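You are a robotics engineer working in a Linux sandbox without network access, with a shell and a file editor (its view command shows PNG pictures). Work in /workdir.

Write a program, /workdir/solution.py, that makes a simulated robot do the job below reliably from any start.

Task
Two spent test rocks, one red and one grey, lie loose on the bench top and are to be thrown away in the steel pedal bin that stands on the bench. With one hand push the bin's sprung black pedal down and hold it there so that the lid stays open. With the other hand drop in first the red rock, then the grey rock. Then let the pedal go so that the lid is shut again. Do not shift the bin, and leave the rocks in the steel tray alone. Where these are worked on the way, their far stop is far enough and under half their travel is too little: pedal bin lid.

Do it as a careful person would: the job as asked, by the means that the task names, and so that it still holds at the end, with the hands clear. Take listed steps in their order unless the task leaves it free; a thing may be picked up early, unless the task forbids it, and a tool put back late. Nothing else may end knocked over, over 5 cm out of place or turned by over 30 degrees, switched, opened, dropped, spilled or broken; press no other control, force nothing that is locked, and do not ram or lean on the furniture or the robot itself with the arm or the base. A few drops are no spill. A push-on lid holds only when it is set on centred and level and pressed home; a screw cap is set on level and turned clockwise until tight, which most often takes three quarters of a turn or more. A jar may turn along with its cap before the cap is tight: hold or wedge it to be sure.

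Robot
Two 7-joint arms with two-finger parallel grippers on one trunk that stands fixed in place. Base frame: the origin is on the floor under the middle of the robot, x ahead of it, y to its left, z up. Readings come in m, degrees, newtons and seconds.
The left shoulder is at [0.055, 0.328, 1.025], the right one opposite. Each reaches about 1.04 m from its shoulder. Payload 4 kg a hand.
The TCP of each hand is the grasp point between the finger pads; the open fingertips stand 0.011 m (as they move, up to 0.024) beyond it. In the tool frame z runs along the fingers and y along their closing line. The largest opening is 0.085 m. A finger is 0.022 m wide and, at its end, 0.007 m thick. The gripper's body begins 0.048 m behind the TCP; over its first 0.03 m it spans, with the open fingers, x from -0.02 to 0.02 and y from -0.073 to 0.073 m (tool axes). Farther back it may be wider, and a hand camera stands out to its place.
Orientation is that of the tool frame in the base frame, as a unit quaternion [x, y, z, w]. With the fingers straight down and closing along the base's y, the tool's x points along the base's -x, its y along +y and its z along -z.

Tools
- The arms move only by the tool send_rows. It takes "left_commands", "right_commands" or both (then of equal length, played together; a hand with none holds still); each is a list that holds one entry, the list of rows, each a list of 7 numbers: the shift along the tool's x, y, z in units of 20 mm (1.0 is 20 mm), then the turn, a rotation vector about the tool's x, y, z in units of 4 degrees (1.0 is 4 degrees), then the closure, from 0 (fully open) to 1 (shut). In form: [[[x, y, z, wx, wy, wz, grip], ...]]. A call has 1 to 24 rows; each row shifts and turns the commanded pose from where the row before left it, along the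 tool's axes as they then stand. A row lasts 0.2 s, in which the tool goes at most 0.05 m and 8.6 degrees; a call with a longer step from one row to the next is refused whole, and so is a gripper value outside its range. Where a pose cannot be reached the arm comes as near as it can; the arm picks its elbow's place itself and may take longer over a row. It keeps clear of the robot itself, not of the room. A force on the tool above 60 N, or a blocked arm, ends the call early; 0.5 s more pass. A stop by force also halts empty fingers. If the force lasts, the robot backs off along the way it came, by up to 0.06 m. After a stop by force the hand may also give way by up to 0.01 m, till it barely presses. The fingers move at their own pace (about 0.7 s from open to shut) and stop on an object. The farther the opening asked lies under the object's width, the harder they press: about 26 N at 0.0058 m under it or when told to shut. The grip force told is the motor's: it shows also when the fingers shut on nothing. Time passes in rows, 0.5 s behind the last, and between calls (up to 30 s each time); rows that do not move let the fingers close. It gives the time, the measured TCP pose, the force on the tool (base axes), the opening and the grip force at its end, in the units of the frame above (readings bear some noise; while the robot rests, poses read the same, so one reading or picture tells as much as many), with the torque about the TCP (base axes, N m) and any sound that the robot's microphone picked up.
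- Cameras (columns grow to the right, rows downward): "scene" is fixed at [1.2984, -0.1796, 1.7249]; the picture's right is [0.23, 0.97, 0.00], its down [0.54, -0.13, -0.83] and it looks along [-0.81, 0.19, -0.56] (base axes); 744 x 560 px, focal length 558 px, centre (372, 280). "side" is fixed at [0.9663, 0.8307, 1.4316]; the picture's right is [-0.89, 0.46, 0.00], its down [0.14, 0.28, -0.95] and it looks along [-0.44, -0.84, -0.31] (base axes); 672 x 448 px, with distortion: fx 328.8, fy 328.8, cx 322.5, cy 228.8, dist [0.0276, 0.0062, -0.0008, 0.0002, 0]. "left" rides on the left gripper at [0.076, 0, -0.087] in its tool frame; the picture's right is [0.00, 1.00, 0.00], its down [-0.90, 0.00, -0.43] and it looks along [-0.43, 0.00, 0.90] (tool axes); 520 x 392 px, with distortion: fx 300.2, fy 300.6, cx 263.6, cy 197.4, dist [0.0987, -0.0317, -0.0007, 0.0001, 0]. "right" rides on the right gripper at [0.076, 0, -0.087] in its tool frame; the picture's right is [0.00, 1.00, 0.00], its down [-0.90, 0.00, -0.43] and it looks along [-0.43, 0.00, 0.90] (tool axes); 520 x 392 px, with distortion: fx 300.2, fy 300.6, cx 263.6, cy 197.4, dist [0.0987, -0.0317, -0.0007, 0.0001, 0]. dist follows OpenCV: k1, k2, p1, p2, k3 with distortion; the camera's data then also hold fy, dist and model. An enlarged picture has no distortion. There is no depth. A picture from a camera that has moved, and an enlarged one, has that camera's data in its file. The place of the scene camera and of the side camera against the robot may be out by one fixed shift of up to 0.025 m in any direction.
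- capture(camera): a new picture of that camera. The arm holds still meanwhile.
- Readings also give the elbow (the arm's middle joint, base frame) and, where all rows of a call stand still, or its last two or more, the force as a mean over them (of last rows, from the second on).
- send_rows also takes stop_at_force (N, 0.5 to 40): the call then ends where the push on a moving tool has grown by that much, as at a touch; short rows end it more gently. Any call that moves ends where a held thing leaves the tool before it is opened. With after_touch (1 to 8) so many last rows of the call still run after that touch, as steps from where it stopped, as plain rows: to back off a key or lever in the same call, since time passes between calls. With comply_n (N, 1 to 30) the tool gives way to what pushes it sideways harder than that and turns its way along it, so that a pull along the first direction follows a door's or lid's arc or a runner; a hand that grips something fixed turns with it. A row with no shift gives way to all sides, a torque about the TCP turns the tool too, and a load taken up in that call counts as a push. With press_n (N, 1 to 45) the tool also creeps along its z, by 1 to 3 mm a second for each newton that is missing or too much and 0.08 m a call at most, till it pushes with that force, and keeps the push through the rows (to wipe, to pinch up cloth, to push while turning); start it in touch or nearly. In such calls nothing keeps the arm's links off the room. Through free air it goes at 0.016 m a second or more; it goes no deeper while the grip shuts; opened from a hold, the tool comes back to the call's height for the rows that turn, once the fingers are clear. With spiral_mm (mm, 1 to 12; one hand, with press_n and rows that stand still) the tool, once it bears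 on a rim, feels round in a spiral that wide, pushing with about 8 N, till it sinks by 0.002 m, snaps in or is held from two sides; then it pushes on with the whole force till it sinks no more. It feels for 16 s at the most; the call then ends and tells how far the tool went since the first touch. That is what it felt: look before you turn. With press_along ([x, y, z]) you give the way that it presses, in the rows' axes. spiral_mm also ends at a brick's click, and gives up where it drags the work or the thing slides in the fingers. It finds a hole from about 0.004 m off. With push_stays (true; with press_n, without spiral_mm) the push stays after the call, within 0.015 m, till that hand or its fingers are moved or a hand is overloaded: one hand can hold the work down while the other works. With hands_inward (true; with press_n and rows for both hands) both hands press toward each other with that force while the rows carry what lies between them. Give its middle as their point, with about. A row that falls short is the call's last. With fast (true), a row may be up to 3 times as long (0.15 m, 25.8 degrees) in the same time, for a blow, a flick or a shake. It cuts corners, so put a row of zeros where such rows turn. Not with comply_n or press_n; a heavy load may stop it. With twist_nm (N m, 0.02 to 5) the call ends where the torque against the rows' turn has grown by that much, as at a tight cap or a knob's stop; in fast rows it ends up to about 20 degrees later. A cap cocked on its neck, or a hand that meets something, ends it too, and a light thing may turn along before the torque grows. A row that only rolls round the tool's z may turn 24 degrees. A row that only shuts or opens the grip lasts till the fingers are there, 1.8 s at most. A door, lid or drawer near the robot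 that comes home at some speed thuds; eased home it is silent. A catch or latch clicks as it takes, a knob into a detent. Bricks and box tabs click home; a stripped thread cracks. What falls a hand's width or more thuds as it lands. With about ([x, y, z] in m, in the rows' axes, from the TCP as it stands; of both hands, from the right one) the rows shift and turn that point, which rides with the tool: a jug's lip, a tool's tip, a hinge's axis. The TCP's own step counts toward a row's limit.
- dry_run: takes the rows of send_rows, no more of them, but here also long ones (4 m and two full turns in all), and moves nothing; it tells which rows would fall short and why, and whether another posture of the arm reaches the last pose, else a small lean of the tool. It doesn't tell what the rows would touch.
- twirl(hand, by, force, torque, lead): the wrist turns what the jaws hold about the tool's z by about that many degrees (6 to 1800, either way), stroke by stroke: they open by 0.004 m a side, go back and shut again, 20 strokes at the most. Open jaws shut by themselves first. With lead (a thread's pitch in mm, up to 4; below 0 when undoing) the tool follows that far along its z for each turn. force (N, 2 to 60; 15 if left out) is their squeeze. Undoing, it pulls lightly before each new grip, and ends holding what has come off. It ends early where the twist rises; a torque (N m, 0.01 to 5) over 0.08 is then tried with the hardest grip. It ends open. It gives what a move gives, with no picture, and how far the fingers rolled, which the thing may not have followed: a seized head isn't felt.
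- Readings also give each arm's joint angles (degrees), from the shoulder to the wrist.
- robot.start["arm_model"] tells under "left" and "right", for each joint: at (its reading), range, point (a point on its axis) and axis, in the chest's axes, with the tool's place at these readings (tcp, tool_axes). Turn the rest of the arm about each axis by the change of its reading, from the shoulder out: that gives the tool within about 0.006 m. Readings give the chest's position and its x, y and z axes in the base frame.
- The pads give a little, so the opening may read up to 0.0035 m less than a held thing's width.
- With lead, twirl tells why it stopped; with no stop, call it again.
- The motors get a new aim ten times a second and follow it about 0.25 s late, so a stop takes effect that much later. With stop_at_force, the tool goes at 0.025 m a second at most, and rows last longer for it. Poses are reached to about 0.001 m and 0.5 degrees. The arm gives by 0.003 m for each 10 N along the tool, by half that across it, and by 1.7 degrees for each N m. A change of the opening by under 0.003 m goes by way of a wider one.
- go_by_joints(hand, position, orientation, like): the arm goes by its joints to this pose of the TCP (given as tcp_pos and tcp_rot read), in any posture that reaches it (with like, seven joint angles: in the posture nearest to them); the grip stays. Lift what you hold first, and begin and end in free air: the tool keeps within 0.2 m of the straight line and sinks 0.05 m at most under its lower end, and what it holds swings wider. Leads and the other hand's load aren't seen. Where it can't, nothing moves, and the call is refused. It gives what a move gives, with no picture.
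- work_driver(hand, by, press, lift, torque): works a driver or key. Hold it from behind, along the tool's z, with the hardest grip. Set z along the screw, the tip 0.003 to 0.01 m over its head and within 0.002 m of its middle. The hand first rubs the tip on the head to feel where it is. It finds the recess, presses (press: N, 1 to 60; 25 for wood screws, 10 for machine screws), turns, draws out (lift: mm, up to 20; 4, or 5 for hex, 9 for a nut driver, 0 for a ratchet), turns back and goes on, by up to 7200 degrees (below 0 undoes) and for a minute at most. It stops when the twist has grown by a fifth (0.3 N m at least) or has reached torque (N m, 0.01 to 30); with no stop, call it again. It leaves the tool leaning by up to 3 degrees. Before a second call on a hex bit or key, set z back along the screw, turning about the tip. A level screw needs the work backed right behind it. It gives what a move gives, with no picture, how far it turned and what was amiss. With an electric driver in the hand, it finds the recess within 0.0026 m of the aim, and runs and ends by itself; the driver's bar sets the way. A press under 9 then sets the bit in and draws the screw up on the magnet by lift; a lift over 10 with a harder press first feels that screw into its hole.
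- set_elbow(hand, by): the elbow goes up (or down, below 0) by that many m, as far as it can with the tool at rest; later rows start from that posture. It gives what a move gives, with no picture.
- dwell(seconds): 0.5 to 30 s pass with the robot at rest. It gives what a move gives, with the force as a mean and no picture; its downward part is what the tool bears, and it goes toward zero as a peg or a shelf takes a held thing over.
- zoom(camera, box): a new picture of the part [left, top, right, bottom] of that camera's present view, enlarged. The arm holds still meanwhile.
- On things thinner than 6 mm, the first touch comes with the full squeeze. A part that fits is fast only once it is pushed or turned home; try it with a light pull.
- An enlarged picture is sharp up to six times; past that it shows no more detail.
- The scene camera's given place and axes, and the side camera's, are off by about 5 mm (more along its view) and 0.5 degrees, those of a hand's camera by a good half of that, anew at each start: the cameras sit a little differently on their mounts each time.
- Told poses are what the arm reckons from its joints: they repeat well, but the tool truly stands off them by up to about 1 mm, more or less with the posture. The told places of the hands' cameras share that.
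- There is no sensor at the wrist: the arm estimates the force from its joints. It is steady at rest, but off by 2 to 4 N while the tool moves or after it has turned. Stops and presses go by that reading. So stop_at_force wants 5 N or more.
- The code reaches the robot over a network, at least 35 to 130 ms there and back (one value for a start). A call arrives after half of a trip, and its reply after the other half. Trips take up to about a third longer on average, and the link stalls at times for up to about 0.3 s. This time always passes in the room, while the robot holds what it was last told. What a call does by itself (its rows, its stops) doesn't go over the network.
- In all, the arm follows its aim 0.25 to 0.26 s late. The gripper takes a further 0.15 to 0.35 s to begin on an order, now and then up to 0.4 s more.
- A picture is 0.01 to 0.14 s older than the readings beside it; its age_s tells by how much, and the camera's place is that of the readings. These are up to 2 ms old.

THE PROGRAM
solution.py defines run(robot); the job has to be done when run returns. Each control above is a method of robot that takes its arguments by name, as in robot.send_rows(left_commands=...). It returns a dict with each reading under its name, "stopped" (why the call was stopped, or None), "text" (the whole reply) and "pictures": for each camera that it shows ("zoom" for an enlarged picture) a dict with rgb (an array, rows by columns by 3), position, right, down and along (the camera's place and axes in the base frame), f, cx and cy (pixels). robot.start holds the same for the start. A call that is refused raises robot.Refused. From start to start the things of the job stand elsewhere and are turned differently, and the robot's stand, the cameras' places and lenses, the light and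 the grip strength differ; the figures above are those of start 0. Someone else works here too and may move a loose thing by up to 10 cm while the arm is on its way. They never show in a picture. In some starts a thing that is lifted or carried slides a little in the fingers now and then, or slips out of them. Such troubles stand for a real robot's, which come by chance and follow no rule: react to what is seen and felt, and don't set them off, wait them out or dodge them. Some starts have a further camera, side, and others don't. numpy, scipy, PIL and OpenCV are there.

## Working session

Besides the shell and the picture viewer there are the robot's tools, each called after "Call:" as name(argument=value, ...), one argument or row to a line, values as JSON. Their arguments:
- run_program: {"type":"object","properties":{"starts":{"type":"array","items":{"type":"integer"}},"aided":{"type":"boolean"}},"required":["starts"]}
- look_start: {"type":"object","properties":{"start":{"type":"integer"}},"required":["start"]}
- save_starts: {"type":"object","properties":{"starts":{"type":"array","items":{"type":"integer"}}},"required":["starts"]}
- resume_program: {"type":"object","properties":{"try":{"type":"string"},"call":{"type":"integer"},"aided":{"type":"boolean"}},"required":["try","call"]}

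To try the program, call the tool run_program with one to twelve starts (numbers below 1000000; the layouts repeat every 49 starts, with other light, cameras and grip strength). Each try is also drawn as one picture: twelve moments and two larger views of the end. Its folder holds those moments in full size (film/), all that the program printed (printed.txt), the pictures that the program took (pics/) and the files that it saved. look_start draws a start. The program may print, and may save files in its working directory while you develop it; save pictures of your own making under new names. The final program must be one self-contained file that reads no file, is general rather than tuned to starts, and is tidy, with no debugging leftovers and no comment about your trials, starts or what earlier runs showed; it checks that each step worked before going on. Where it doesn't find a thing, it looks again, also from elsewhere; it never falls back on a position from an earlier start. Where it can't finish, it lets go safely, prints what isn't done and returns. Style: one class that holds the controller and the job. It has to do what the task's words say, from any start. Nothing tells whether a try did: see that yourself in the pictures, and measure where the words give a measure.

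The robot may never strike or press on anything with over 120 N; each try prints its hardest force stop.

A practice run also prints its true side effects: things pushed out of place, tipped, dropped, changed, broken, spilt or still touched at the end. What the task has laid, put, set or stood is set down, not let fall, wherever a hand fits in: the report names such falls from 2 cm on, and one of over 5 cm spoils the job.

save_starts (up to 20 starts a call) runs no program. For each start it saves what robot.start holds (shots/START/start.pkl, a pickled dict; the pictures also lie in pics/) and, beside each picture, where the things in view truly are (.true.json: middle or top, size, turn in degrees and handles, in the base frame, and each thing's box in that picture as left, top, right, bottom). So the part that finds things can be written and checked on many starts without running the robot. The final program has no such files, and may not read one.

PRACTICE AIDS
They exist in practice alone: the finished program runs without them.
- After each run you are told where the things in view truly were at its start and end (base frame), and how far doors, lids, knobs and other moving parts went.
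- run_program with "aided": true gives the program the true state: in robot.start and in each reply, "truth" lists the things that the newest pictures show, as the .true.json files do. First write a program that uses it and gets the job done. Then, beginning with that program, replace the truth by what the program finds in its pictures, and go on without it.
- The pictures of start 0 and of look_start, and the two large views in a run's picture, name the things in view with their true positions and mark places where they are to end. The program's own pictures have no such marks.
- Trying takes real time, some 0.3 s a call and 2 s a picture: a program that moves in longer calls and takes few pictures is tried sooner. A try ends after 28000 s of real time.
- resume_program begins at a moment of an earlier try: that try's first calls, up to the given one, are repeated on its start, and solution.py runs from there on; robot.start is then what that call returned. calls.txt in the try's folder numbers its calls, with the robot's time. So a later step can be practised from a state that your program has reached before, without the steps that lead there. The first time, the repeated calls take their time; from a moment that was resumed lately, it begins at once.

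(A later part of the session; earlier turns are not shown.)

```bash
cd /workdir && cat src/40_move.py src/90_job.py
```

```text
    # ---------------------------------------------------------------- moving

    def command(self, control, **arguments):
        """Call one of the robot's controls, keep its readings and notice a rock that has gone."""
        reply = getattr(self.robot, control)(**arguments)
        self.state = {**self.state, **reply}
        if self.carrier and reply["stopped"]:
            self.state = {**self.state, **self.robot.dwell(seconds=1.0)}
        if self.carrier and self.state[self.carrier + "_gripper_width"] < 0.02:
            self.opening[self.carrier], self.carrier = 0.0, None
        elif self.carrier:
            self.heard_fall = False
        if not self.carrier and "thud" in reply["text"] + self.state["text"]:
            self.heard_fall = True
        return reply

    def closure(self, hand):
        return 1.0 if self.carrier == hand else float(np.clip(1 - self.opening[hand] / WIDE_OPEN, 0, 1))

    def shift(self, hand, step, speed, **options):
        """Move the tool in a straight line by step. True if nothing stopped it."""
        count = max(1, int(np.ceil(np.linalg.norm(step) / (0.2 * speed))))
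        row = (step @ self.pose(hand)[1] / count / 0.02).tolist() + [0.0, 0.0, 0.0]
        while count > 0:
            rows = [row + [self.closure(hand)]] * min(count, 24)
            if self.command("send_rows", **{hand + "_commands": [rows]}, **options)["stopped"]:
                return False
            count -= 24
        return True

    def slide(self, hand, place, speed, **options):
        """Move the tool in a straight line to place. True if it got there."""
        return (self.shift(hand, place - self.pose(hand)[0], speed, **options)
                and np.linalg.norm(place - self.pose(hand)[0]) < 0.006)

    def set_opening(self, hand, opening):
        """Open or shut the fingers, and wait for them."""
        self.opening[hand] = opening
        self.command("send_rows", **{hand + "_commands": [[[0.0] * 6 + [self.closure(hand)]] * 4]})
        return self.state[hand + "_gripper_width"]

    def legs(self, hand, start, end, world):
        """Split a straight way in joint space into legs that the robot follows as they are."""
        roomy = self.gap(hand, self.between(start, end), world).min() > 0.04
        for count in range(int(np.abs(end - start).max() / (1.0 if roomy else 0.45)) + 1, 20):
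            postures = np.linspace(start, end, 2 * count + 1)
            places = self.forward(hand, postures)[0]
            bow = places[1::2] - (places[:-1:2] + places[2::2]) / 2
            if np.linalg.norm(bow, axis=1).max() < 0.06 and bow[:, 2].min() > -0.02:
                break
        return postures[2::2]

    def travel(self, hand, goal):
        """Take the arm through free air to the posture goal. False if it didn't get there."""
        carrier = self.carrier
        for _ in range(5):
            world = self.world(hand)
            path = self.route(hand, self.joints(hand), goal, world)
            if path is None:
                continue
            postures = [posture for start, end in zip(path, path[1:])
                        for posture in self.legs(hand, start, end, world)]
            if all(self.go_to(hand, posture) and self.carrier == carrier for posture in postures):
                return True
            if self.carrier != carrier:
                return False
        return False

    def go_to(self, hand, posture):
        """One leg by the joints. The arm has its own liking for the elbow, which is made up for."""
        places, frames, points, _ = self.forward(hand, posture[None])
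        like = posture
        for _ in range(2):
            try:
                reply = self.command("go_by_joints", hand=hand, position=places[0].tolist(),
                                     orientation=Rotation.from_matrix(frames[0]).as_quat().tolist(),
                                     like=np.degrees(like).tolist())
            except self.robot.Refused:
                return False
            miss = self.joints(hand) - posture
            stray = np.linalg.norm(self.forward(hand, self.joints(hand)[None])[2][0, 3] - points[0, 3])
            if reply["stopped"] or stray > 0.07 or np.abs(miss).max() > 0.6:
                return False
            if stray < 0.012:
                break
            like = like - miss
        return True

    # ---------------------------------------------------------------- the pedal

    def best_of(self, planner, *arguments, **changes):
        """The planner's best stroke, searched for harder while it is cramped but within reach."""
        plans = []
        for effort in (1, 2, 3):
            plans.append(planner(*arguments, effort=effort, **changes))
            if plans[-1]["gap"] >= GOOD_GAP or plans[-1]["cost"] > 0.5:
                break
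        return min(plans, key=lambda plan: plan["cost"])

    def tread_options(self, hand, opening, shaved):
        """Strokes for this hand on the pedal, each rated with the work that it leaves to the other.

        The first takes no heed of the other arm; the second keeps out of its best postures.
        """
        other, later = OTHER[hand], [self.rocks[name] for name in self.to_do[1:]]

        def work(arm, rocks):
            return [self.best_of(self.plan_drop, other, arm=arm)] + [
                self.best_of(self.plan_pick, other, rock, arm=arm, lid=LID_OPEN, rocks=[]) for rock in rocks]

        unhindered = work(self.standing_arm(hand)[-SHOULDER_BALLS:], later)
        postures = np.vstack([plan["postures"][[0, -1]] for plan in unhindered])
        for arm in (self.standing_arm(other)[-SHOULDER_BALLS:], self.standing_arm(other, postures, ROCK_OPENING)):
            tread = self.best_of(self.plan_tread, hand, opening, arm=arm, rocks=later, shaved=shaved)
            if tread["gap"] < LEAST_GAP:
                return
            drop, *picks = plans = work(self.standing_arm(hand, tread["postures"][-1], opening), later)
            if drop["gap"] >= LEAST_GAP:
                yield {"hand": hand, "plan": tread, "gap": min(plan["gap"] for plan in [tread] + plans),
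                       "cost": tread["cost"] + drop["cost"] + sum(min(pick["cost"], 0.2) for pick in picks)}

    def can_pick(self, hand):
        """Whether this hand gets at each rock on the bench, with the other arm out of its way."""
        shoulder = self.standing_arm(OTHER[hand])[-SHOULDER_BALLS:]
        return all(self.best_of(self.plan_pick, hand, rock, arm=shoulder)["gap"] >= LEAST_GAP
                   for rock in self.rocks.values())

    def choose_tread(self, hands):
        """Choose the hand and the stroke for the pedal that leave most room for the whole job."""
        hands, options = [hand for hand in hands if self.can_pick(OTHER[hand])], []
        for way in TREADS:
            for option in (option for hand in hands for option in self.tread_options(hand, *way)):
                options.append(option)
                if option["gap"] >= GOOD_GAP:
                    break
            if any(option["plan"]["gap"] >= FAIR_GAP for option in options):
                break
        if not options:
            raise Stuck("the pedal, the rocks and the bin's mouth can't all be reached")
        best = min(options, key=lambda option: (option["gap"] < FAIR_GAP, option["cost"]))
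        self.treader, self.picker = best["hand"], OTHER[best["hand"]]
        return best["plan"]

    def step_aside(self, hand, **changes):
        """Move the hand out of the way, if it is near to what the changes bring."""
        if self.gap(hand, self.joints(hand)[None], self.world(hand, **changes))[0] > 0.04:
            return True
        plan = self.plan_aside(hand, **changes)
        return plan["gap"] > GOOD_GAP and self.travel(hand, plan["postures"][0])

    def keep_pedal_down(self):
        """Press on in small steps until the pedal bears on its stop, at the height it should."""
        hand = self.treader
        for _ in range(14):
            height, force = self.pose(hand)[0][2] - self.treading[-1][2], self.state[hand + "_ft_force"][2]
            if height < -0.009:
                break
            if force > PEDAL_FORCE and height < 0.005:
                return
            if force > 2.5 * PEDAL_FORCE or not self.shift(hand, -max(0.002, height / 2) * UP, 0.01):
                break
        raise Stuck("the pedal could not be held down")

    def tread(self, plan):
        """Push the pedal down with the fingertips and hold it there."""
        hand = self.treader
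        self.set_opening(hand, plan["world"]["opening"])
        way = np.vstack([np.linspace(self.joints(hand), plan["postures"][0], 4), plan["postures"][-1]])
        if not (self.step_aside(self.picker, arm=self.standing_arm(hand, way), lid=LID_SWING)
                and self.travel(hand, plan["postures"][0])):
            raise Stuck("no way to the pedal was found")
        view = self.look(hand)
        self.views.append(view)
        self.bin = self.fit_bin(self.bin)
        match, share = pedal_score(view, self.bin[None], 0.006)
        if share[0] > 0.4 and match[0] < 0.2 * share[0]:
            raise Stuck("the pedal is no longer where it was seen")
        offset = from_bin_frame(into_bin_frame(plan["points"][-1], plan["bin"]), self.bin) - plan["points"][-1]
        start, over, bottom = (point + offset for point in plan["points"])
        if not self.slide(hand, over, 0.025, stop_at_force=TOUCH_FORCE):
            self.slide(hand, start, 0.05)
            raise Stuck("the way to the pedal is blocked")
        self.treading = start, over, bottom
        self.shift(hand, bottom - over, 0.015, stop_at_force=2.2 * PEDAL_FORCE)
        self.keep_pedal_down()

    def let_pedal_go(self):
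        """Ease the pedal up so that the lid comes home softly, and draw the hand back."""
        hand, (start, over, bottom) = self.treader, self.treading
        self.step_aside(self.picker, lid=LID_SWING)
        for _ in range(10):
            rest = bottom[2] + PEDAL_TRAVEL + 0.002 - self.pose(hand)[0][2]
            if rest > 0.012:
                self.shift(hand, (rest - 0.009) * UP, 0.01)
            elif rest > 0:
                self.shift(hand, 0.0045 * UP, 0.001)
        self.treading = None
        self.slide(hand, over, 0.05)
        self.slide(hand, start, 0.08)

    # ---------------------------------------------------------------- the rocks

    def fetch(self, name):
        """Pick a rock up off the bench. False if it can't be found or got at as things stand."""
        hand = self.picker
        for attempt in range(6):
            if self.treading:
                self.keep_pedal_down()
            self.set_opening(hand, ROCK_OPENING)
            if name not in self.rocks and not self.search_for(name, [hand]):
                return False
            plan = self.best_of(self.plan_pick, hand, self.rocks[name])
            if plan["gap"] < (FAIR_GAP if self.treading else LEAST_GAP) or not self.travel(hand, plan["postures"][0]):
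                return False
            if self.pinch(name, plan, attempt):
                return True
        return False

    def pinch(self, name, plan, attempt):
        """Go down on the rock, looking on the way whether it still lies there, grip it and lift it."""
        hand, planned = self.picker, self.rocks.pop(name)
        self.last_place[name] = planned["place"]
        for point in plan["points"][1:]:
            rock = self.find_rock(name, [self.look(hand)]) or (planned if attempt % 3 == 2 else None)
            offset = np.full(3, np.inf) if rock is None else rock["place"] - planned["place"]
            if np.linalg.norm(offset) > 0.016 or not self.slide(hand, point + offset, 0.025,
                                                                stop_at_force=TOUCH_FORCE):
                break
        else:
            seen = width_across(rock, plan["genes"][0])
            firm = max(seen - 0.01 - 0.003 * attempt, 0.021)  # a narrower hold has only caught a corner
            if self.set_opening(hand, firm - 0.006) > firm:
                self.carrier, self.pickup = hand, plan
                self.set_opening(hand, 0.0)
            else:
                self.set_opening(hand, ROCK_OPENING)
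        self.slide(hand, plan["points"][0], 0.06)
        if rock and not self.carrier:
            self.rocks[name] = rock
        return self.carrier == hand

    def put_back(self):
        """Set the held rock down where it was picked up."""
        hand, plan = self.carrier, self.pickup
        if self.travel(hand, plan["postures"][0]):
            self.slide(hand, plan["points"][-1], 0.025, stop_at_force=TOUCH_FORCE)
            self.carrier = None
            self.set_opening(hand, ROCK_OPENING)
            self.slide(hand, plan["points"][0], 0.06)

    def drop(self, name):
        """Carry the held rock into the bin's mouth and let it go. False if it fell elsewhere."""
        hand = self.picker
        plan = self.best_of(self.plan_drop, hand)
        if plan["gap"] < LEAST_GAP:
            raise Stuck("the bin's mouth is out of reach")
        entered = self.travel(hand, plan["postures"][0])
        if entered:
            self.keep_pedal_down()
            if self.lid_is_open(hand, "scene") is False:
                raise Stuck("the lid did not open")
            self.slide(hand, plan["points"][-1], 0.025, stop_at_force=TOUCH_FORCE)
        place, frame = self.pose(hand)
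        self.last_place[name] = place = place + 0.012 * frame[:, 2]
        off_centre = np.linalg.norm(place[:2] - self.bin[:2])
        if entered and self.carrier and off_centre < 0.088:
            self.carrier = None
            self.set_opening(hand, DROP_OPENING)
            if not self.heard_fall:
                self.set_opening(hand, WIDE_OPEN)
        if entered:
            self.slide(hand, plan["points"][0], 0.05)
        if self.carrier or off_centre > BIN_RADIUS + 0.05:
            return False
        if self.heard_fall and off_centre < 0.088:
            return True
        self.keep_pedal_down()
        if self.search_for(name, [hand]):
            return False
        print(f"The {name} rock left the hand at the bin's mouth and is nowhere on the bench.")
        return True

    def barred(self, name, plan):
        """Whether this stroke on the pedal and the picking of this rock get in each other's way."""
        world = {**plan["world"], "rocks": [self.rocks[name]]}
        if self.gap(self.treader, plan["postures"], world).min() < min(plan["gap"], GOOD_GAP) - 0.001:
            return True
        arm = self.standing_arm(self.treader, plan["postures"][-1], world["opening"])
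        return self.plan_pick(self.picker, self.rocks[name], arm=arm, lid=LID_OPEN)["cost"] > 0.025

    def dispose(self, name, plan):
        """Get one rock into the bin. It is picked up first only where the treading arm would bar it."""
        early = plan is not None and self.barred(name, plan)
        for _ in range(12):
            if not self.treading and (self.carrier or not early):
                self.tread(plan or self.choose_tread([self.treader]))
                plan = None
            elif self.carrier:
                if self.drop(name):
                    return
            elif not self.fetch(name):
                if not self.treading:
                    raise Stuck(f"the {name} rock could not be picked up")
                self.let_pedal_go()
                self.go_to_lookout(self.treader)
                early = True
        raise Stuck(f"the {name} rock did not go in after several attempts")

    # ---------------------------------------------------------------- the job

    def stand_down(self):
        """Let the pedal go, set down a rock that is still held, and take both hands clear."""
        if self.treading:
            self.let_pedal_go()
        if self.carrier:
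            self.go_to_lookout(self.treader)
            self.put_back()
        if self.bin is not None and not self.go_to_lookout(self.picker, self.treader):
            self.go_to_lookout(self.picker, self.treader)

    def do_job(self):
        """Survey the bench and throw the rocks away; after a setback, begin afresh with what is left."""
        self.lift_cameras(0.17, (0.0, -0.3, 0.0))
        self.lookout = {hand: self.joints(hand) for hand in HANDS}
        for _ in range(3):
            try:
                self.survey()
                plan = self.choose_tread(HANDS)
                while self.to_do:
                    self.dispose(self.to_do[0], plan)
                    self.to_do, plan = self.to_do[1:], None
            except (Stuck, self.robot.Refused) as reason:
                print(f"Setback: {reason}.")
            self.stand_down()
            if self.carrier or not self.to_do:
                break
        if self.to_do:
            print("Not done: not in the bin:", ", ".join(f"the {name} rock" for name in self.to_do))
        elif self.lid_is_open("scene", *HANDS):
            print("Not done: the lid has not shut.")
        else:
            print("Done: both rocks are in the bin and its lid is shut.")


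def run(robot):
    RockDisposal(robot).do_job()
```

```bash
cd /workdir && cat src/50_see.py; cat dev/build.py dev/tail_log.py
```

```text
    # ---------------------------------------------------------------- looking

    def look(self, camera):
        picture = self.robot.capture(camera=camera)["pictures"][camera]
        balls = np.vstack([POST] + [self.standing_arm(hand) for hand in HANDS])
        balls[:, 3] += 0.001 if camera in HANDS else 0.015
        view = {**make_view(picture, balls), "camera": camera}
        if camera in self.tint:
            label_pixels(view, self.tint[camera])
        return view

    def look_at(self, hands, target, direction, distance):
        """Take the best placed of these hands' cameras to where it sees the target, and look."""
        plans = {hand: self.plan_look(hand, target, direction, distance) for hand in hands}
        hand = min(hands, key=lambda hand: plans[hand]["cost"])
        if plans[hand]["gap"] > 0.02 and self.travel(hand, plans[hand]["postures"][0]):
            return [self.look(hand)]
        return []

    def lift_cameras(self, rise, turn):
        """Lift both hands straight up and turn them by a rotation vector in the base frame."""
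        count, commands = 10, {}
        for hand in HANDS:
            frame, step = self.pose(hand)[1], np.array(turn) / count
            rows = []
            for _ in range(count):
                rows.append([*(rise / count * UP @ frame / 0.02).tolist(),
                             *(np.degrees(step @ frame) / 4).tolist(), self.closure(hand)])
                frame = Rotation.from_rotvec(step).as_matrix() @ frame
            commands[hand + "_commands"] = [rows]
        self.command("send_rows", **commands)

    def go_to_lookout(self, *hands):
        """Take the hands back to where they first looked from. False if one didn't get there."""
        return all([np.abs(self.joints(hand) - self.lookout[hand]).max() < 0.1
                    or self.travel(hand, self.lookout[hand]) for hand in hands])

    def spot_bin(self, views):
        """Where the bin's black foot and rim show best in the views, and by what lead."""
        step = 0.006
        centres = np.stack(np.meshgrid(np.arange(0.2, 1.05, step), np.arange(-0.9, 0.9, step),
                                       indexing="ij"), -1)
        bands = (((0.125, 0.787), (0.142, BENCH_Z), (0.122, 0.818)),
                 ((0.125, 1.113), (0.122, 1.096), (0.112, 1.134)))
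        score = sum(ndimage.maximum_filter(black_band_score(view, centres, band),
                                           3 if view["camera"] in HANDS else 11)
                    for view in views for band in bands)
        score = ndimage.gaussian_filter(score, 1)
        centre = centres.reshape(-1, 2)[score.argmax()]
        return centre, score.max() - score[np.linalg.norm(centres - centre, axis=-1) > 0.09].max()

    def turn_bin(self, centre):
        """The pose near the centre at which the bin's pedal shows best."""
        offsets = np.linspace(-0.012, 0.012, 5)
        poses = np.stack(np.meshgrid(centre[0] + offsets, centre[1] + offsets,
                                     np.radians(np.arange(-180, 180, 4))), -1).reshape(-1, 3)
        return poses[sum(bin_score(view, poses, 0.009) for view in self.views).argmax()]

    def fit_bin(self, pose):
        """Refine the bin's pose on the edges in the hand cameras' views; near views count most."""
        pedal = from_bin_frame(np.array([PEDAL_MIDDLE, 0.0, PEDAL_Z]), pose)
        for margin in (0.009, 0.006, 0.004, 0.003):
            poses = pose + margin * self.random.normal(size=(300, 3)) * [0.8, 0.8, 6.0]
            score = sum(bin_score(view, poses, margin) / np.sum((view["position"] - pedal) ** 2)
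                        for view in self.views)
            pose = poses[np.argsort(score)[-12:]].mean(0)
        return pose

    def in_sight(self, view, points):
        """Pixels of the points, and whether the line of sight passes clear of the bin and its pedal."""
        pixels, seen = project(view, points)
        eye = view["position"]
        seen &= ~behind_bin(eye, landing(eye, points, BENCH_Z), self.bin, 0.132, 1.16)
        return pixels, seen & (pedal_distance(landing(eye, points, PEDAL_Z - 0.005), self.bin) > 0.01)

    def outline_bench(self):
        """Find the bench top's outline, and the floor beyond it."""
        for hand in HANDS:
            views = [view for view in self.views if view["camera"] == hand]
            self.tint[hand] = bench_tint(views, self.bin)
            for view in views:
                label_pixels(view, self.tint[hand])
        grid = level_grid(MAP_ORIGIN[:2], MAP_ORIGIN[:2] + CELL * np.array(MAP_SHAPE[:2]), CELL, BENCH_Z)
        bench, grey, count = np.zeros((3,) + MAP_SHAPE[:2])
        for view in self.views:
            pixels, seen = self.in_sight(view, grid)
            bench += seen * sample(view["bench"], pixels)
            grey += seen * sample(view["grey"], pixels)
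            count += seen
        top = ndimage.binary_opening(bench > 0.6 * count + 0.2, np.ones((3, 3)))
        labels, _ = ndimage.label(top)
        sizes = np.bincount(labels[top])
        cells = grid[top & (sizes[labels] > 0.2 * sizes.max()), :2].astype(np.float32)
        corners = cv2.approxPolyDP(cv2.convexHull(cells), 1.2 * CELL, True)[:, 0]
        sides = np.roll(corners, -1, 0) - corners
        inward = unit(sides[:, ::-1] * [-1, 1])
        front = (np.linalg.norm(sides, axis=1) * ((corners * inward).sum(1) > 0)).argmax()
        depth, along = (grid[..., :2] - corners[front]) @ inward[front], grid[..., :2] @ unit(sides[front])
        ends = corners @ unit(sides[front])
        self.inland = np.min([depth, along - ends.min(), ends.max() - along], 0) + CELL / 2
        self.floor = (depth < CELL) | (self.inland < 2 * CELL) & ndimage.binary_closing(
            top | (grey > 0.5 * count), np.ones((5, 5)))

    def measure_rock(self, view, name, near):
        """The rock's middle and its widths, if the view shows a blob of its size and shape there."""
        step = 0.0012
        grid = level_grid(near[:2] - 0.07, near[:2] + 0.07, step, ROCK_Z)
        likeness = rock_likeness(view, *self.in_sight(view, grid), step)[name]
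        mask = cv2.GaussianBlur(likeness, (0, 0), 1.5) > 0.45
        labels, count = ndimage.label(ndimage.binary_opening(ndimage.binary_fill_holes(mask), iterations=3))
        overlap = np.bincount(labels[np.linalg.norm(grid - near, axis=-1) < 0.015], minlength=count + 1)[1:]
        if not overlap.any():
            return None
        points = grid[labels == overlap.argmax() + 1]
        filled = len(points) * step ** 2 / cv2.contourArea(cv2.convexHull(points[:, :2].astype(np.float32)))
        sight = near - view["position"]
        away, stretch = unit(sight * [1, 1, 0]), np.hypot(1, 0.55 * np.hypot(*sight[:2]) / sight[2])
        as_from_above = points - (1 - 1 / stretch) * np.outer(points @ away, away)
        widths = np.ptp(as_from_above @ heading(WIDTH_TURNS).T, axis=0)
        if not (0.018 < widths.min() < 0.054 and 0.034 < widths.max() < 0.07 and filled > 0.88):
            return None
        return {"place": points.mean(0), "widths": widths}

    def find_rock(self, name, views):
        """The rock of this colour as the views show it, or None."""
        step, score, count = 0.004, 0, 0
        grid = level_grid((0.1, -0.95), (1.05, 0.95), step, ROCK_Z)
        core, ring = (0, 0.015 / step), (0.032 / step, 0.046 / step)
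        for view in views:
            pixels, valid = self.in_sight(view, grid)
            likeness = rock_likeness(view, pixels, valid, step)[name]
            whole = ring_mean(valid, *core) > 0.85
            valid &= self.edge_distance(landing(view["position"], grid, BENCH_Z)) > 0
            bare = valid * sample(view["bench"], pixels) * (1 - likeness)
            alone = ring_mean(bare, *ring) / (ring_mean(valid, *ring) + 0.03)
            score, count = score + whole * ring_mean(likeness, *core) * alone ** 2, count + whole
        reach = np.min([np.linalg.norm(grid - self.chain[hand]["point"][1], axis=-1) for hand in HANDS], 0)
        score *= (reach < 0.94) * (self.edge_distance(grid) > -CELL) / (count + 0.7)
        if self.clutter is not None:
            score *= self.clutter_distance(grid) > 0.01
        for _ in range(4):
            best = np.unravel_index(score.argmax(), score.shape)
            if score[best] < 0.25:
                break
            ranked = sorted(views, key=lambda view: unit(grid[best] - view["position"])[2])
            rocks = [rock for view in ranked if (rock := self.measure_rock(view, name, grid[best]))]
            if len(rocks) >= 0.4 * count[best]:
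                return {**rocks[0], "place": np.median([rock["place"] for rock in rocks], 0)}
            score[np.linalg.norm(grid - grid[best], axis=-1) < 0.04] = 0
        return None

    def map_clutter(self):
        """Carve the space over the bench with every line of sight that ends on bare bench."""
        levels = BENCH_Z + np.arange(0, CLUTTER_HEIGHT, CELL)
        base = level_grid(MAP_ORIGIN[:2], MAP_ORIGIN[:2] + CELL * np.array(MAP_SHAPE[:2]), CELL, 0.0)
        voxels = base[:, :, None] + levels[:, None] * UP
        free, full = np.zeros((2,) + voxels.shape[:-1])
        for view in self.views:
            eye = view["position"]
            ends = landing(eye, voxels, BENCH_Z)
            pixels, seen = self.in_sight(view, ends)
            seen &= self.edge_distance(ends) > 2 * CELL
            for rock in self.rocks.values():
                seen &= unit(voxels - eye) @ unit(rock["place"] - eye) < np.cos(
                    (ROCK_RADIUS + 0.008) / np.linalg.norm(rock["place"] - eye))
            bare = sample(cv2.erode(view["bench"], np.ones((5, 5))), pixels) > 0.5
            free, full = free + seen * bare, full + seen * ~bare
        clear = (free[..., 0] >= np.maximum(0.5 * full[..., 0], 1)) | self.floor
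        clear |= np.linalg.norm(base[..., :2] - self.bin[:2], axis=-1) < 0.15
        clear |= pedal_distance(base, self.bin) < 0.025
        for rock in self.rocks.values():
            clear |= np.linalg.norm((base - rock["place"])[..., :2], axis=-1) < ROCK_RADIUS + 0.012
        footprint = ndimage.binary_opening(~clear, np.ones((4, 4)))
        overhang = ndimage.binary_dilation(footprint, iterations=4)
        taken = (free < 0.26 * full + 0.1) & ((full >= 3) & overhang[..., None] | footprint[..., None])
        height = np.max(taken * np.arange(1, len(levels) + 1), -1)
        self.height = height
        solid = np.arange(MAP_SHAPE[2]) < height[..., None]
        self.clutter = CELL * (ndimage.distance_transform_edt(~solid) - 0.3)

    def lid_is_open(self, *cameras):
        """Whether a camera sees the black inside of the bin; None if none is placed to tell."""
        spots = np.vstack([radius * heading(np.linspace(-1.9, 1.9, 20)) for radius in (0.03, 0.06, 0.09)])
        spots = from_bin_frame(spots + RIM_Z * UP, self.bin)
        verdict = None
        for view in map(self.look, cameras):
            pixels, seen = project(view, spots)
            seen &= bin_distance(np.linspace(view["position"], spots, 120), self.bin, LID_OPEN, False).min(0) > 0.005
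            if seen.sum() > 15:
                verdict = bool(np.percentile(sample(view["light"], pixels)[seen], 20) < BLACK)
            if verdict:
                break
        return verdict

    def find_bin(self):
        """Find the bin from afar, then look round it until its pedal has been seen from close by."""
        views = [self.look(camera) for camera in self.robot.start["pictures"]]
        for swivel in (0.5, -1.0, 0.5, None):
            centre, lead = self.spot_bin(views)
            if lead > 1.0:
                break
            if swivel is None:
                raise Stuck("the bin was not found")
            self.lift_cameras(0.01, swivel * UP)
            views += [self.look(hand) for hand in HANDS]
        self.views = [view for view in views if view["camera"] in HANDS]
        self.bin = np.r_[centre, np.pi]
        foot, away = np.r_[centre, BENCH_Z], unit(np.r_[centre, 0.0])
        axes = np.array([away, np.cross(UP, away)])
        for hand in HANDS:
            self.go_to_lookout(OTHER[hand])
            for offset, slant in SIGHTS[hand]:
                self.views += self.look_at([hand], foot + offset @ axes, slant @ axes - UP, 0.53)
        ring = np.c_[np.tile(centre, (24, 1)), np.radians(np.arange(0, 360, 15))]
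        for attempt in range(6):
            self.bin = self.fit_bin(self.turn_bin(centre))
            match = max(pedal_score(view, self.bin[None], 0.006)[0][0] for view in self.views)
            if attempt and match > 0.7:
                return
            cover = sum(pedal_score(view, ring, 0.006)[1] for view in self.views)
            outward = heading(self.bin[2] if attempt % 2 == 0 and match > 0.4 else ring[cover.argmin(), 2])
            self.views += self.look_at(HANDS, foot + PEDAL_END * outward, -0.5 * outward - UP, 0.42)
        raise Stuck("the pedal was not found")

    def search_for(self, name, hands):
        """Look for a rock where it was last, then over all of the bench within reach."""
        around = self.last_place.get(name, np.r_[self.bin[:2], ROCK_Z]) * [1, 1, 0] + ROCK_Z * UP
        spots = level_grid((0.2, -0.9), (1.0, 0.9), 0.04, ROCK_Z).reshape(-1, 3)
        spots = spots[(self.edge_distance(spots) > 0) & (self.clutter_distance(spots + 0.2 * UP) > 0)
                      & (np.linalg.norm((spots - self.bin)[:, :2], axis=1) > BIN_RADIUS + 0.02)]
        effort, views = np.linalg.norm(spots - around, axis=1), []
        for _ in range(10):
            spot = spots[effort.argmin()]
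            effort += 0.25 * (np.linalg.norm(spots - spot, axis=1) < 0.08)
            for view in self.look_at(hands, spot, 0.35 * unit(np.r_[self.bin[:2], ROCK_Z] - spot) - UP, 0.45):
                effort += 0.4 * self.in_sight(view, spots)[1]
                views.append(view)
                rock = self.find_rock(name, views[-1:])
                if rock:
                    self.rocks[name] = rock
                    return views
        return []

    def survey(self):
        """Find the bin and both rocks, and map what else stands on the bench."""
        self.find_bin()
        self.clutter = None
        self.outline_bench()
        self.rocks = {name: rock for name in self.to_do if (rock := self.find_rock(name, self.views))}
        for name in self.to_do:
            if name not in self.rocks:
                self.views += self.search_for(name, HANDS)
            if name not in self.rocks:
                raise Stuck(f"the {name} rock was not found")
        self.map_clutter()

import glob,sys
core=''.join(open(f).read() for f in sorted(glob.glob('/workdir/src/*.py')))
open('/workdir/dev/core.py','w').write(core)
if len(sys.argv)>1:
    tail='' if sys.argv[1]=='final' else '\n\n'+open(sys.argv[1]).read()
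    open('/workdir/solution.py','w').write(core+tail)
import pickle, time, traceback, sys
LOG=open('log.txt','w')
def fmt(x):
    if isinstance(x,dict):
        if 'gap' in x: return 'gap %.3f cost %.3f genes %s'%(x['gap'],x['cost'],np.round(x['genes'],3).tolist())
        if 'place' in x: return 'rock %s'%np.round(x['place'][:2],3).tolist()
        return 'view' if 'rgb' in x else 'dict'
    if isinstance(x,np.ndarray): return str(np.round(x,3).tolist()) if x.size<8 else 'arr'
    if isinstance(x,(list,tuple)): return '['+', '.join(fmt(y) for y in x[:6])+']'
    if isinstance(x,float): return '%.3f'%x
    return str(x)
class Dev(RockDisposal):
    depth=0;calls=0
    def note(self,*a): print('%6.1f %3d'%(self.state['t'],self.calls),'  '*self.depth+' '.join(map(str,a)),file=LOG,flush=True)
    def command(self,control,**k):
        try: r=super().command(control,**k)
        except self.robot.Refused as e: self.note('REFUSED',control,str(e)[:260],np.round(k.get('like',[0])).tolist(),'from',self.state.get(k.get('hand','')+'_joint angles'));raise
        self.calls+=1
        if control=='go_by_joints':
            q=np.array(r[k['hand']+'_joint angles']);d=q-k['like']
            if np.abs(d).max()>12: self.note('LIKE',np.round(k['like']).tolist(),'miss',np.round(d).tolist(),'elbow off %.3f'%np.linalg.norm(np.diff(self.forward(k['hand'],np.radians([q,k['like']]))[2][:,3],axis=0)))
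        extra=[l for l in r['text'].split('\n') if 'heard' in l]
        if r['stopped'] or extra:
            self.note('!!',control,r['stopped'],extra,[(np.round(r[h+'_tcp_pos'],3).tolist(),r[h+'_ft_force'],r[h+'_gripper_width']) for h in HANDS])
            if r['stopped']: print('STOP t=%.0f'%r['t'],str(r['stopped'])[:90])
        return r
    def look(self,camera):
        v=super().look(camera);self.calls+=1
        self.raw.append((camera,{k:v[k] for k in('rgb','position','right','down','along','f','fy','cx','cy','dist')},{k:x for k,x in self.state.items() if k not in('pictures','text','arm_model','truth')}))
        self.note('look',camera,'#%d'%(len(self.raw)-1));return v
def wrap(name):
    f=getattr(Dev,name)
    def g(self,*a,**k):
        big=name in('survey','find_bin','tread','fetch','pinch','drop','let_pedal_go','search_for','choose_tread','dispose','step_aside','stand_down','put_back')
        if big: self.note('>',name,*[fmt(x) for x in a if isinstance(x,str)])
        self.depth+=big
        try: r=f(self,*a,**k)
        except Exception as e: self.note('EXC',name,repr(e));raise
        finally: self.depth-=big
        if name not in('slide','travel','go_to') or not r: self.note(name,*[fmt(x) for x in a if isinstance(x,str)],k.get('effort',''),'->',fmt(r))
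        if name=='choose_tread': self.note('  gaps',np.round(self.gap(self.treader,r['postures'],self.world(self.treader,lid=LID_SWING,opening=r['world']['opening'],touching='pedal',arm=POST,rocks=[])),4),np.degrees(r['postures'][-1]).round(),self.treader,r['world']['opening'],r['world']['shaved'])
        if name=='fit_bin': self.note('  match',np.round(np.ravel(pedal_score(self.views[-1],r[None],0.006)),2))
        if name=='keep_pedal_down': self.note('  height %.4f'%(self.pose(self.treader)[0][2]-self.treading[-1][2]),self.state[self.treader+'_ft_force'])
        return r
    setattr(Dev,name,g)
for n in 'survey find_bin spot_bin fit_bin find_rock tread fetch pinch drop let_pedal_go search_for choose_tread dispose step_aside plan_tread plan_pick plan_drop plan_aside barred lid_is_open keep_pedal_down slide travel go_to set_opening stand_down put_back'.split(): wrap(n)
def run(robot):
    J=Dev(robot);J.raw=[]
    try: J.do_job()
    finally: pickle.dump((robot.start,J.raw),open('views.pkl','wb'))
```

```bash
cd /workdir && ls; ls tries 2>/dev/null | tail -30; cat dev/anom.py; cat dev/common.py
```

```text
dev
log.txt
pics
runs
shots
solution.py
src
src_v1
src_v2
start0
import sys,glob,re,numpy as np
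for d in sorted(glob.glob(f'/workdir/runs/{sys.argv[1]}_start*')):
    L=open(d+'/log.txt').read().split('\n');o=[];last={};rel=False
    gaps={}
    for l in L:
        if '> let_pedal_go' in l: rel=True
        if 'let_pedal_go  ->' in l: rel=False
        m=re.search(r'find_rock (\w+)  -> rock \[(.*), (.*)\]',l)
        if m:
            p=np.array([float(m[2]),float(m[3])])
            if m[1] in last and np.linalg.norm(p-last[m[1]])>.012: o.append('MOVED %s %.3f'%(m[1],np.linalg.norm(p-last[m[1]])))
            last[m[1]]=p
        m=re.search(r'(plan_drop|plan_pick|choose_tread) .*gap (\S+)',l)
        if m: gaps[m[1][-4:]]=m[2]
        if 'REFUSED' in l or 'EXC' in l or 'LIKE' in l or ('!!' in l and 'stopped' in l) or re.search(r'(travel|slide|pinch|fetch|drop|step_aside) \w+  -> False',l) or '-> None' in l and 'find_rock' in l or 'lid_is_open' in l and 'scene  -> True' not in l and 'scene right left  -> False' not in l: o.append(re.sub(' +',' ',l)[:int(sys.argv[2]) if len(sys.argv)>2 else 150])
        if rel and 'thud' in l: o.append('lidthud')
    print(d.split('/')[-1],gaps,'early' if 'barred red  -> True' in ''.join(L) else '',*o[:14],sep='\n     ' if len(o)>1 else ' ')
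import pickle,json,glob,os
import numpy as np
def load(s):
    return pickle.load(open(f'/workdir/shots/{s}/start.pkl','rb'))
def truth(s):
    out={}
    for f in glob.glob(f'/workdir/shots/{s}/pics/*.true.json'):
        for t in json.load(open(f))['things']:
            n=t['name']
            if n=='test rock': n='red' if abs(t['size'][1]-0.045)<1e-3 else 'grey' if abs(t['size'][1]-0.039)<1e-3 else 'rock%s'%t['size']
            out[n]=t
    return out
def starts(): return sorted(int(x) for x in os.listdir('/workdir/shots'))
import cv2
def project(c,P):
    d=np.asarray(P,float)-c['position'];z=d@c['along'];zz=np.maximum(z,1e-3)
    x=(d@c['right'])/zz;y=(d@c['down'])/zz
    k1,k2,p1,p2,k3=c.get('dist',np.zeros(5));r2=np.minimum(x*x+y*y,2.0);g=1+r2*(k1+r2*(k2+r2*k3))
    u=x*g+2*p1*x*y+p2*(r2+2*x*x);v=y*g+p1*(r2+2*y*y)+2*p2*x*y
    uv=np.stack([c['cx']+c['f']*u,c['cy']+c.get('fy',c['f'])*v],-1)
    h,w=c['rgb'].shape[:2]
    return uv,(z>.02)&(uv[...,0]>0)&(uv[...,0]<w-1)&(uv[...,1]>0)&(uv[...,1]<h-1)
def binpose(s):
    t=truth(s);b=t['pedal bin'];l=t['pedal bin lid'];d=np.array(l['handles'][0])-l['pivot']
    return np.array([b['centre'][0],b['centre'][1],np.arctan2(d[1],d[0])])
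```

```bash
cd /workdir && ls runs | tail -30; cut -c1-230 runs/022_start133/log.txt | grep -v "plan_pick\|plan_drop" | head -120
```

```text
012_start20
012_start22
012_start27
012_start28
012_start31
012_start35
013_start32
013_start33
013_start36
013_start37
013_start38
013_start62
013_start68
013_start75
014_start0
015_start117
015_start35
015_start77
015_start84
015_start86
015_start87
016_start87
017_start87
018_start87
019_start87
020_start87
021_start35
022_start133
022_start35
022_start84
   2.6   1 > survey
   2.6   1   > find_bin
   2.6   2     look scene #0
   2.6   3     look right #1
   2.6   4     look left #2
   2.6   5     look side #3
   2.6   5     spot_bin  -> [[0.746, -0.15], 2.871306]
  11.8  10     look right #4
  16.7  13     look right #5
  20.0  14     LIKE [-38.0, -0.0, -44.0, 71.0, 6.0, 98.0, -143.0] miss [15.0, -0.0, 15.0, 0.0, -0.0, -0.0, 0.0] elbow off 0.001
  34.5  22     look left #6
  37.5  24     look left #7
  41.1  26     look left #8
  41.1  26     fit_bin  -> [0.748, -0.15, 0.118]
  41.1  26       match [0. 0.]
  47.0  29     look left #9
  47.0  29     fit_bin  -> [0.747, -0.15, 0.106]
  47.0  29       match [0.81 1.  ]
  47.0  29   find_bin  -> None
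  47.0  29   find_rock red  -> rock [0.635, 0.034]
  47.0  29   find_rock grey  -> rock [0.534, 0.141]
  47.0  29 survey  -> None
  47.0  29 > choose_tread
  47.0  29   plan_tread right 1 -> gap -0.008 cost 0.084 genes [0.161, -0.041, -2.164, 1.185, -2.172]
  47.0  29   plan_tread right 2 -> gap -0.011 cost 0.088 genes [0.154, -0.041, -2.147, 1.187, -2.122]
  47.0  29   plan_tread right 3 -> gap -0.012 cost 0.091 genes [0.156, -0.041, -2.151, 1.088, -2.135]
  47.0  29   plan_tread left 1 -> gap -0.015 cost 0.084 genes [0.165, 0.033, 2.152, 1.022, -4.0]
  47.0  29   plan_tread left 2 -> gap -0.016 cost 0.083 genes [0.159, 0.038, 2.133, 0.979, 2.268]
  47.0  29   plan_tread left 3 -> gap -0.015 cost 0.082 genes [0.164, 0.032, 2.126, 0.999, 2.27]
  47.0  29   plan_tread right 1 -> gap -0.026 cost 0.121 genes [0.167, -0.021, -2.224, 1.279, -1.478]
  47.0  29   plan_tread right 2 -> gap -0.012 cost 0.096 genes [0.158, -0.041, -2.241, 1.191, -0.735]
  47.0  29   plan_tread right 3 -> gap -0.012 cost 0.095 genes [0.163, -0.041, -2.282, 1.243, -0.772]
  47.0  29   plan_tread left 1 -> gap -0.007 cost 0.084 genes [0.158, 0.04, 2.185, 1.011, 0.751]
  47.0  29   plan_tread left 2 -> gap -0.006 cost 0.077 genes [0.159, 0.041, 2.203, 1.01, 0.753]
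  47.0  29   plan_tread left 3 -> gap -0.007 cost 0.086 genes [0.152, 0.041, 2.132, 0.985, 0.698]
  47.0  29   plan_tread right 1 -> gap -0.017 cost 0.108 genes [0.157, -0.041, -2.258, 0.985, -0.69]
  47.0  29   plan_tread right 2 -> gap -0.005 cost 0.086 genes [0.166, -0.041, -2.259, 1.184, -0.795]
  47.0  29   plan_tread right 3 -> gap -0.005 cost 0.087 genes [0.167, -0.039, -2.258, 1.219, -0.779]
  47.0  29   plan_tread right 1 -> gap -0.005 cost 0.097 genes [0.164, -0.041, -2.243, 1.245, 2.628]
  47.0  29   plan_tread right 2 -> gap -0.006 cost 0.090 genes [0.16, -0.041, -2.216, 1.135, -0.776]
  47.0  29   plan_tread right 3 -> gap -0.005 cost 0.085 genes [0.162, -0.041, -2.228, 1.212, -0.796]
  47.0  29   plan_tread left 1 -> gap -0.004 cost 0.079 genes [0.158, 0.04, 2.147, 1.005, -2.643]
  47.0  29   plan_tread left 2 -> gap 0.001 cost 0.069 genes [0.164, 0.041, 2.156, 1.03, 0.778]
  47.0  29   plan_tread left 3 -> gap -0.001 cost 0.070 genes [0.163, 0.041, 2.177, 1.036, 0.77]
  47.0  29   plan_tread left 1 -> gap -0.016 cost 0.100 genes [0.157, 0.034, 2.109, 1.377, -1.276]
  47.0  29   plan_tread left 2 -> gap -0.015 cost 0.100 genes [0.15, 0.04, 2.098, 1.348, -1.853]
  47.0  29   plan_tread left 3 -> gap -0.014 cost 0.096 genes [0.156, 0.041, 2.178, 1.364, 0.986]
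  47.0  29 choose_tread  -> gap -0.005 cost 0.086 genes [0.166, -0.041, -2.259, 1.184, -0.795]
  47.0  29   gaps [ 0.0045 -0.0177 -0.0177] [-15.  94. -65.  20.  -3.  52. -47.] right 0.06 0.015
  47.0  29 > dispose red
  47.0  29   barred red  -> False
  47.0  29   > tread
  79.0  30     set_opening right  -> 0.060
  79.0  30     > step_aside left
  79.0  30     step_aside left  -> True
  87.7  35     look right #10
  87.7  35     fit_bin  -> [0.745, -0.15, 0.079]
  87.7  35       match [0.67 1.  ]
 100.0  41     EXC keep_pedal_down Stuck('the pedal could not be held down')
 100.0  41     EXC tread Stuck('the pedal could not be held down')
 100.0  41   EXC dispose Stuck('the pedal could not be held down')
 100.0  41 > stand_down
 100.0  41   > let_pedal_go
 100.0  41     > step_aside left
 100.0  41     step_aside left  -> True
 104.5  42     !! send_rows stopped in row 17 (right hand): the arm was blocked (hand on something outside); the commanded pose is now the measured one [] [([0.922, -0.191, 0.823], [-0.5, -0.8, -3.6], 0.0607), ([0.86, 0.059, 1.044
 108.3  43     !! send_rows stopped in row 14 (right hand): the arm was blocked (hand on something outside); the commanded pose is now the measured one [] [([0.918, -0.192, 0.823], [-1.9, 0.2, -4.9], 0.0607), ([0.86, 0.059, 1.044]
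 112.2  44     !! send_rows stopped in row 14 (right hand): the arm was blocked (hand on something outside); the commanded pose is now the measured one [] [([0.914, -0.193, 0.823], [-2.0, -0.7, -5.0], 0.0607), ([0.86, 0.059, 1.044
 116.0  45     !! send_rows stopped in row 14 (right hand): the arm was blocked (hand on something outside); the commanded pose is now the measured one [] [([0.91, -0.193, 0.823], [-0.2, -1.5, -4.2], 0.0607), ([0.86, 0.059, 1.044]
 120.1  46     !! send_rows stopped in row 15 (right hand): the arm was blocked (hand on something outside); the commanded pose is now the measured one [] [([0.905, -0.193, 0.822], [-0.8, -0.9, -4.9], 0.0607), ([0.86, 0.059, 1.044
 124.1  47     !! send_rows stopped in row 15 (right hand): the arm was blocked (hand on something outside); the commanded pose is now the measured one [] [([0.9, -0.193, 0.822], [1.1, -0.3, -4.1], 0.0607), ([0.86, 0.059, 1.044], 
 128.2  48     !! send_rows stopped in row 15 (right hand): the arm was blocked (hand on something outside); the commanded pose is now the measured one [] [([0.897, -0.192, 0.822], [-0.1, -2.4, -2.6], 0.0607), ([0.86, 0.059, 1.044
 132.2  49     !! send_rows stopped in row 15 (right hand): the arm was blocked (hand on something outside); the commanded pose is now the measured one [] [([0.892, -0.191, 0.821], [0.6, -2.5, -3.5], 0.0603), ([0.86, 0.059, 1.044]
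 136.3  50     !! send_rows stopped in row 15 (right hand): the arm was blocked (hand on something outside); the commanded pose is now the measured one [] [([0.887, -0.192, 0.821], [0.1, -2.8, -3.0], 0.0603), ([0.86, 0.059, 1.044]
 140.3  51     !! send_rows stopped in row 15 (right hand): the arm was blocked (hand on something outside); the commanded pose is now the measured one [] [([0.883, -0.19, 0.821], [0.8, -1.2, -3.8], 0.0603), ([0.86, 0.059, 1.044],
 143.2  52     slide right  -> False
 145.0  53   let_pedal_go  -> None
 166.7  64 stand_down  -> None
 166.7  64 > survey
 166.7  64   > find_bin
 166.7  65     look scene #11
 166.7  66     look right #12
 166.7  67     look left #13
 166.7  68     look side #14
 166.7  68     spot_bin  -> [[0.704, -0.138], 2.7045515]
 173.9  72     look right #15
 177.4  74     look right #16
 180.4  75     LIKE [-43.0, -1.0, -55.0, 72.0, 2.0, 102.0, -150.0] miss [16.0, 0.0, 16.0, 0.0, 0.0, 0.0, -1.0] elbow off 0.005
 192.5  82     look left #17
 194.9  84     look left #18
 198.4  86     look left #19
 198.4  86     fit_bin  -> [0.712, -0.135, 0.113]
 198.4  86       match [0.27 0.28]
 206.1  91     look left #20
 206.1  91     fit_bin  -> [0.712, -0.136, 0.107]
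 206.1  91       match [1. 1.]
 206.1  91   find_bin  -> None
 206.1  91   find_rock red  -> rock [0.635, 0.035]
 206.1  91   find_rock grey  -> rock [0.536, 0.14]
 206.1  91 survey  -> None
 206.1  91 > choose_tread
 206.1  91   plan_tread right 1 -> gap -0.001 cost 0.062 genes [0.158, -0.04, -2.079, 1.131, -2.12]
 206.1  91   plan_tread right 2 -> gap -0.001 cost 0.062 genes [0.156, -0.041, -2.073, 1.137, -2.1]
 206.1  91   plan_tread right 3 -> gap -0.001 cost 0.064 genes [0.165, -0.041, -2.128, 1.126, -2.182]
 206.1  91   plan_tread right 1 -> gap 0.000 cost 0.064 genes [0.167, -0.041, -2.126, 1.169, -2.195]
 206.1  91   plan_tread right 2 -> gap -0.001 cost 0.066 genes [0.166, -0.041, -2.13, 1.151, -2.165]
 206.1  91   plan_tread right 3 -> gap -0.002 cost 0.064 genes [0.165, -0.04, -2.123, 1.126, -2.184]
 206.1  91   plan_tread left 1 -> gap -0.004 cost 0.060 genes [0.164, 0.038, 2.022, 0.877, -4.0]
 206.1  91   plan_tread left 2 -> gap -0.005 cost 0.061 genes [0.155, 0.037, 1.996, 0.856, 2.152]
 206.1  91   plan_tread left 3 -> gap -0.004 cost 0.059 genes [0.158, 0.033, 1.984, 0.857, 2.16]
 206.1  91   plan_tread left 1 -> gap -0.017 cost 0.086 genes [0.154, 0.034, 2.01, 1.02, 1.615]
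 206.1  91   plan_tread left 2 -> gap -0.017 cost 0.086 genes [0.16, 0.023, 1.979, 1.12, -1.942]
 206.1  91   plan_tread left 3 -> gap -0.017 cost 0.084 genes [0.154, 0.028, 2.021, 1.075, 1.973]
 206.1  91   plan_tread right 1 -> gap -0.001 cost 0.072 genes [0.157, -0.039, -2.109, 1.1, -0.787]
 206.1  91   plan_tread right 2 -> gap -0.003 cost 0.075 genes [0.155, -0.04, -2.109, 1.076, -0.764]
 206.1  91   plan_tread right 3 -> gap 0.002 cost 0.067 genes [0.164, -0.04, -2.138, 1.108, -0.788]
 206.1  91   plan_tread right 1 -> gap 0.000 cost 0.070 genes [0.159, -0.041, -2.112, 1.058, -0.793]
 206.1  91   plan_tread right 2 -> gap 0.002 cost 0.066 genes [0.164, -0.041, -2.146, 1.095, -0.784]
 206.1  91   plan_tread right 3 -> gap 0.001 cost 0.069 genes [0.16, -0.039, -2.107, 1.081, -0.789]
 206.1  91   plan_tread left 1 -> gap -0.005 cost 0.074 genes [0.16, 0.026, 2.036, 0.949, -2.647]
```

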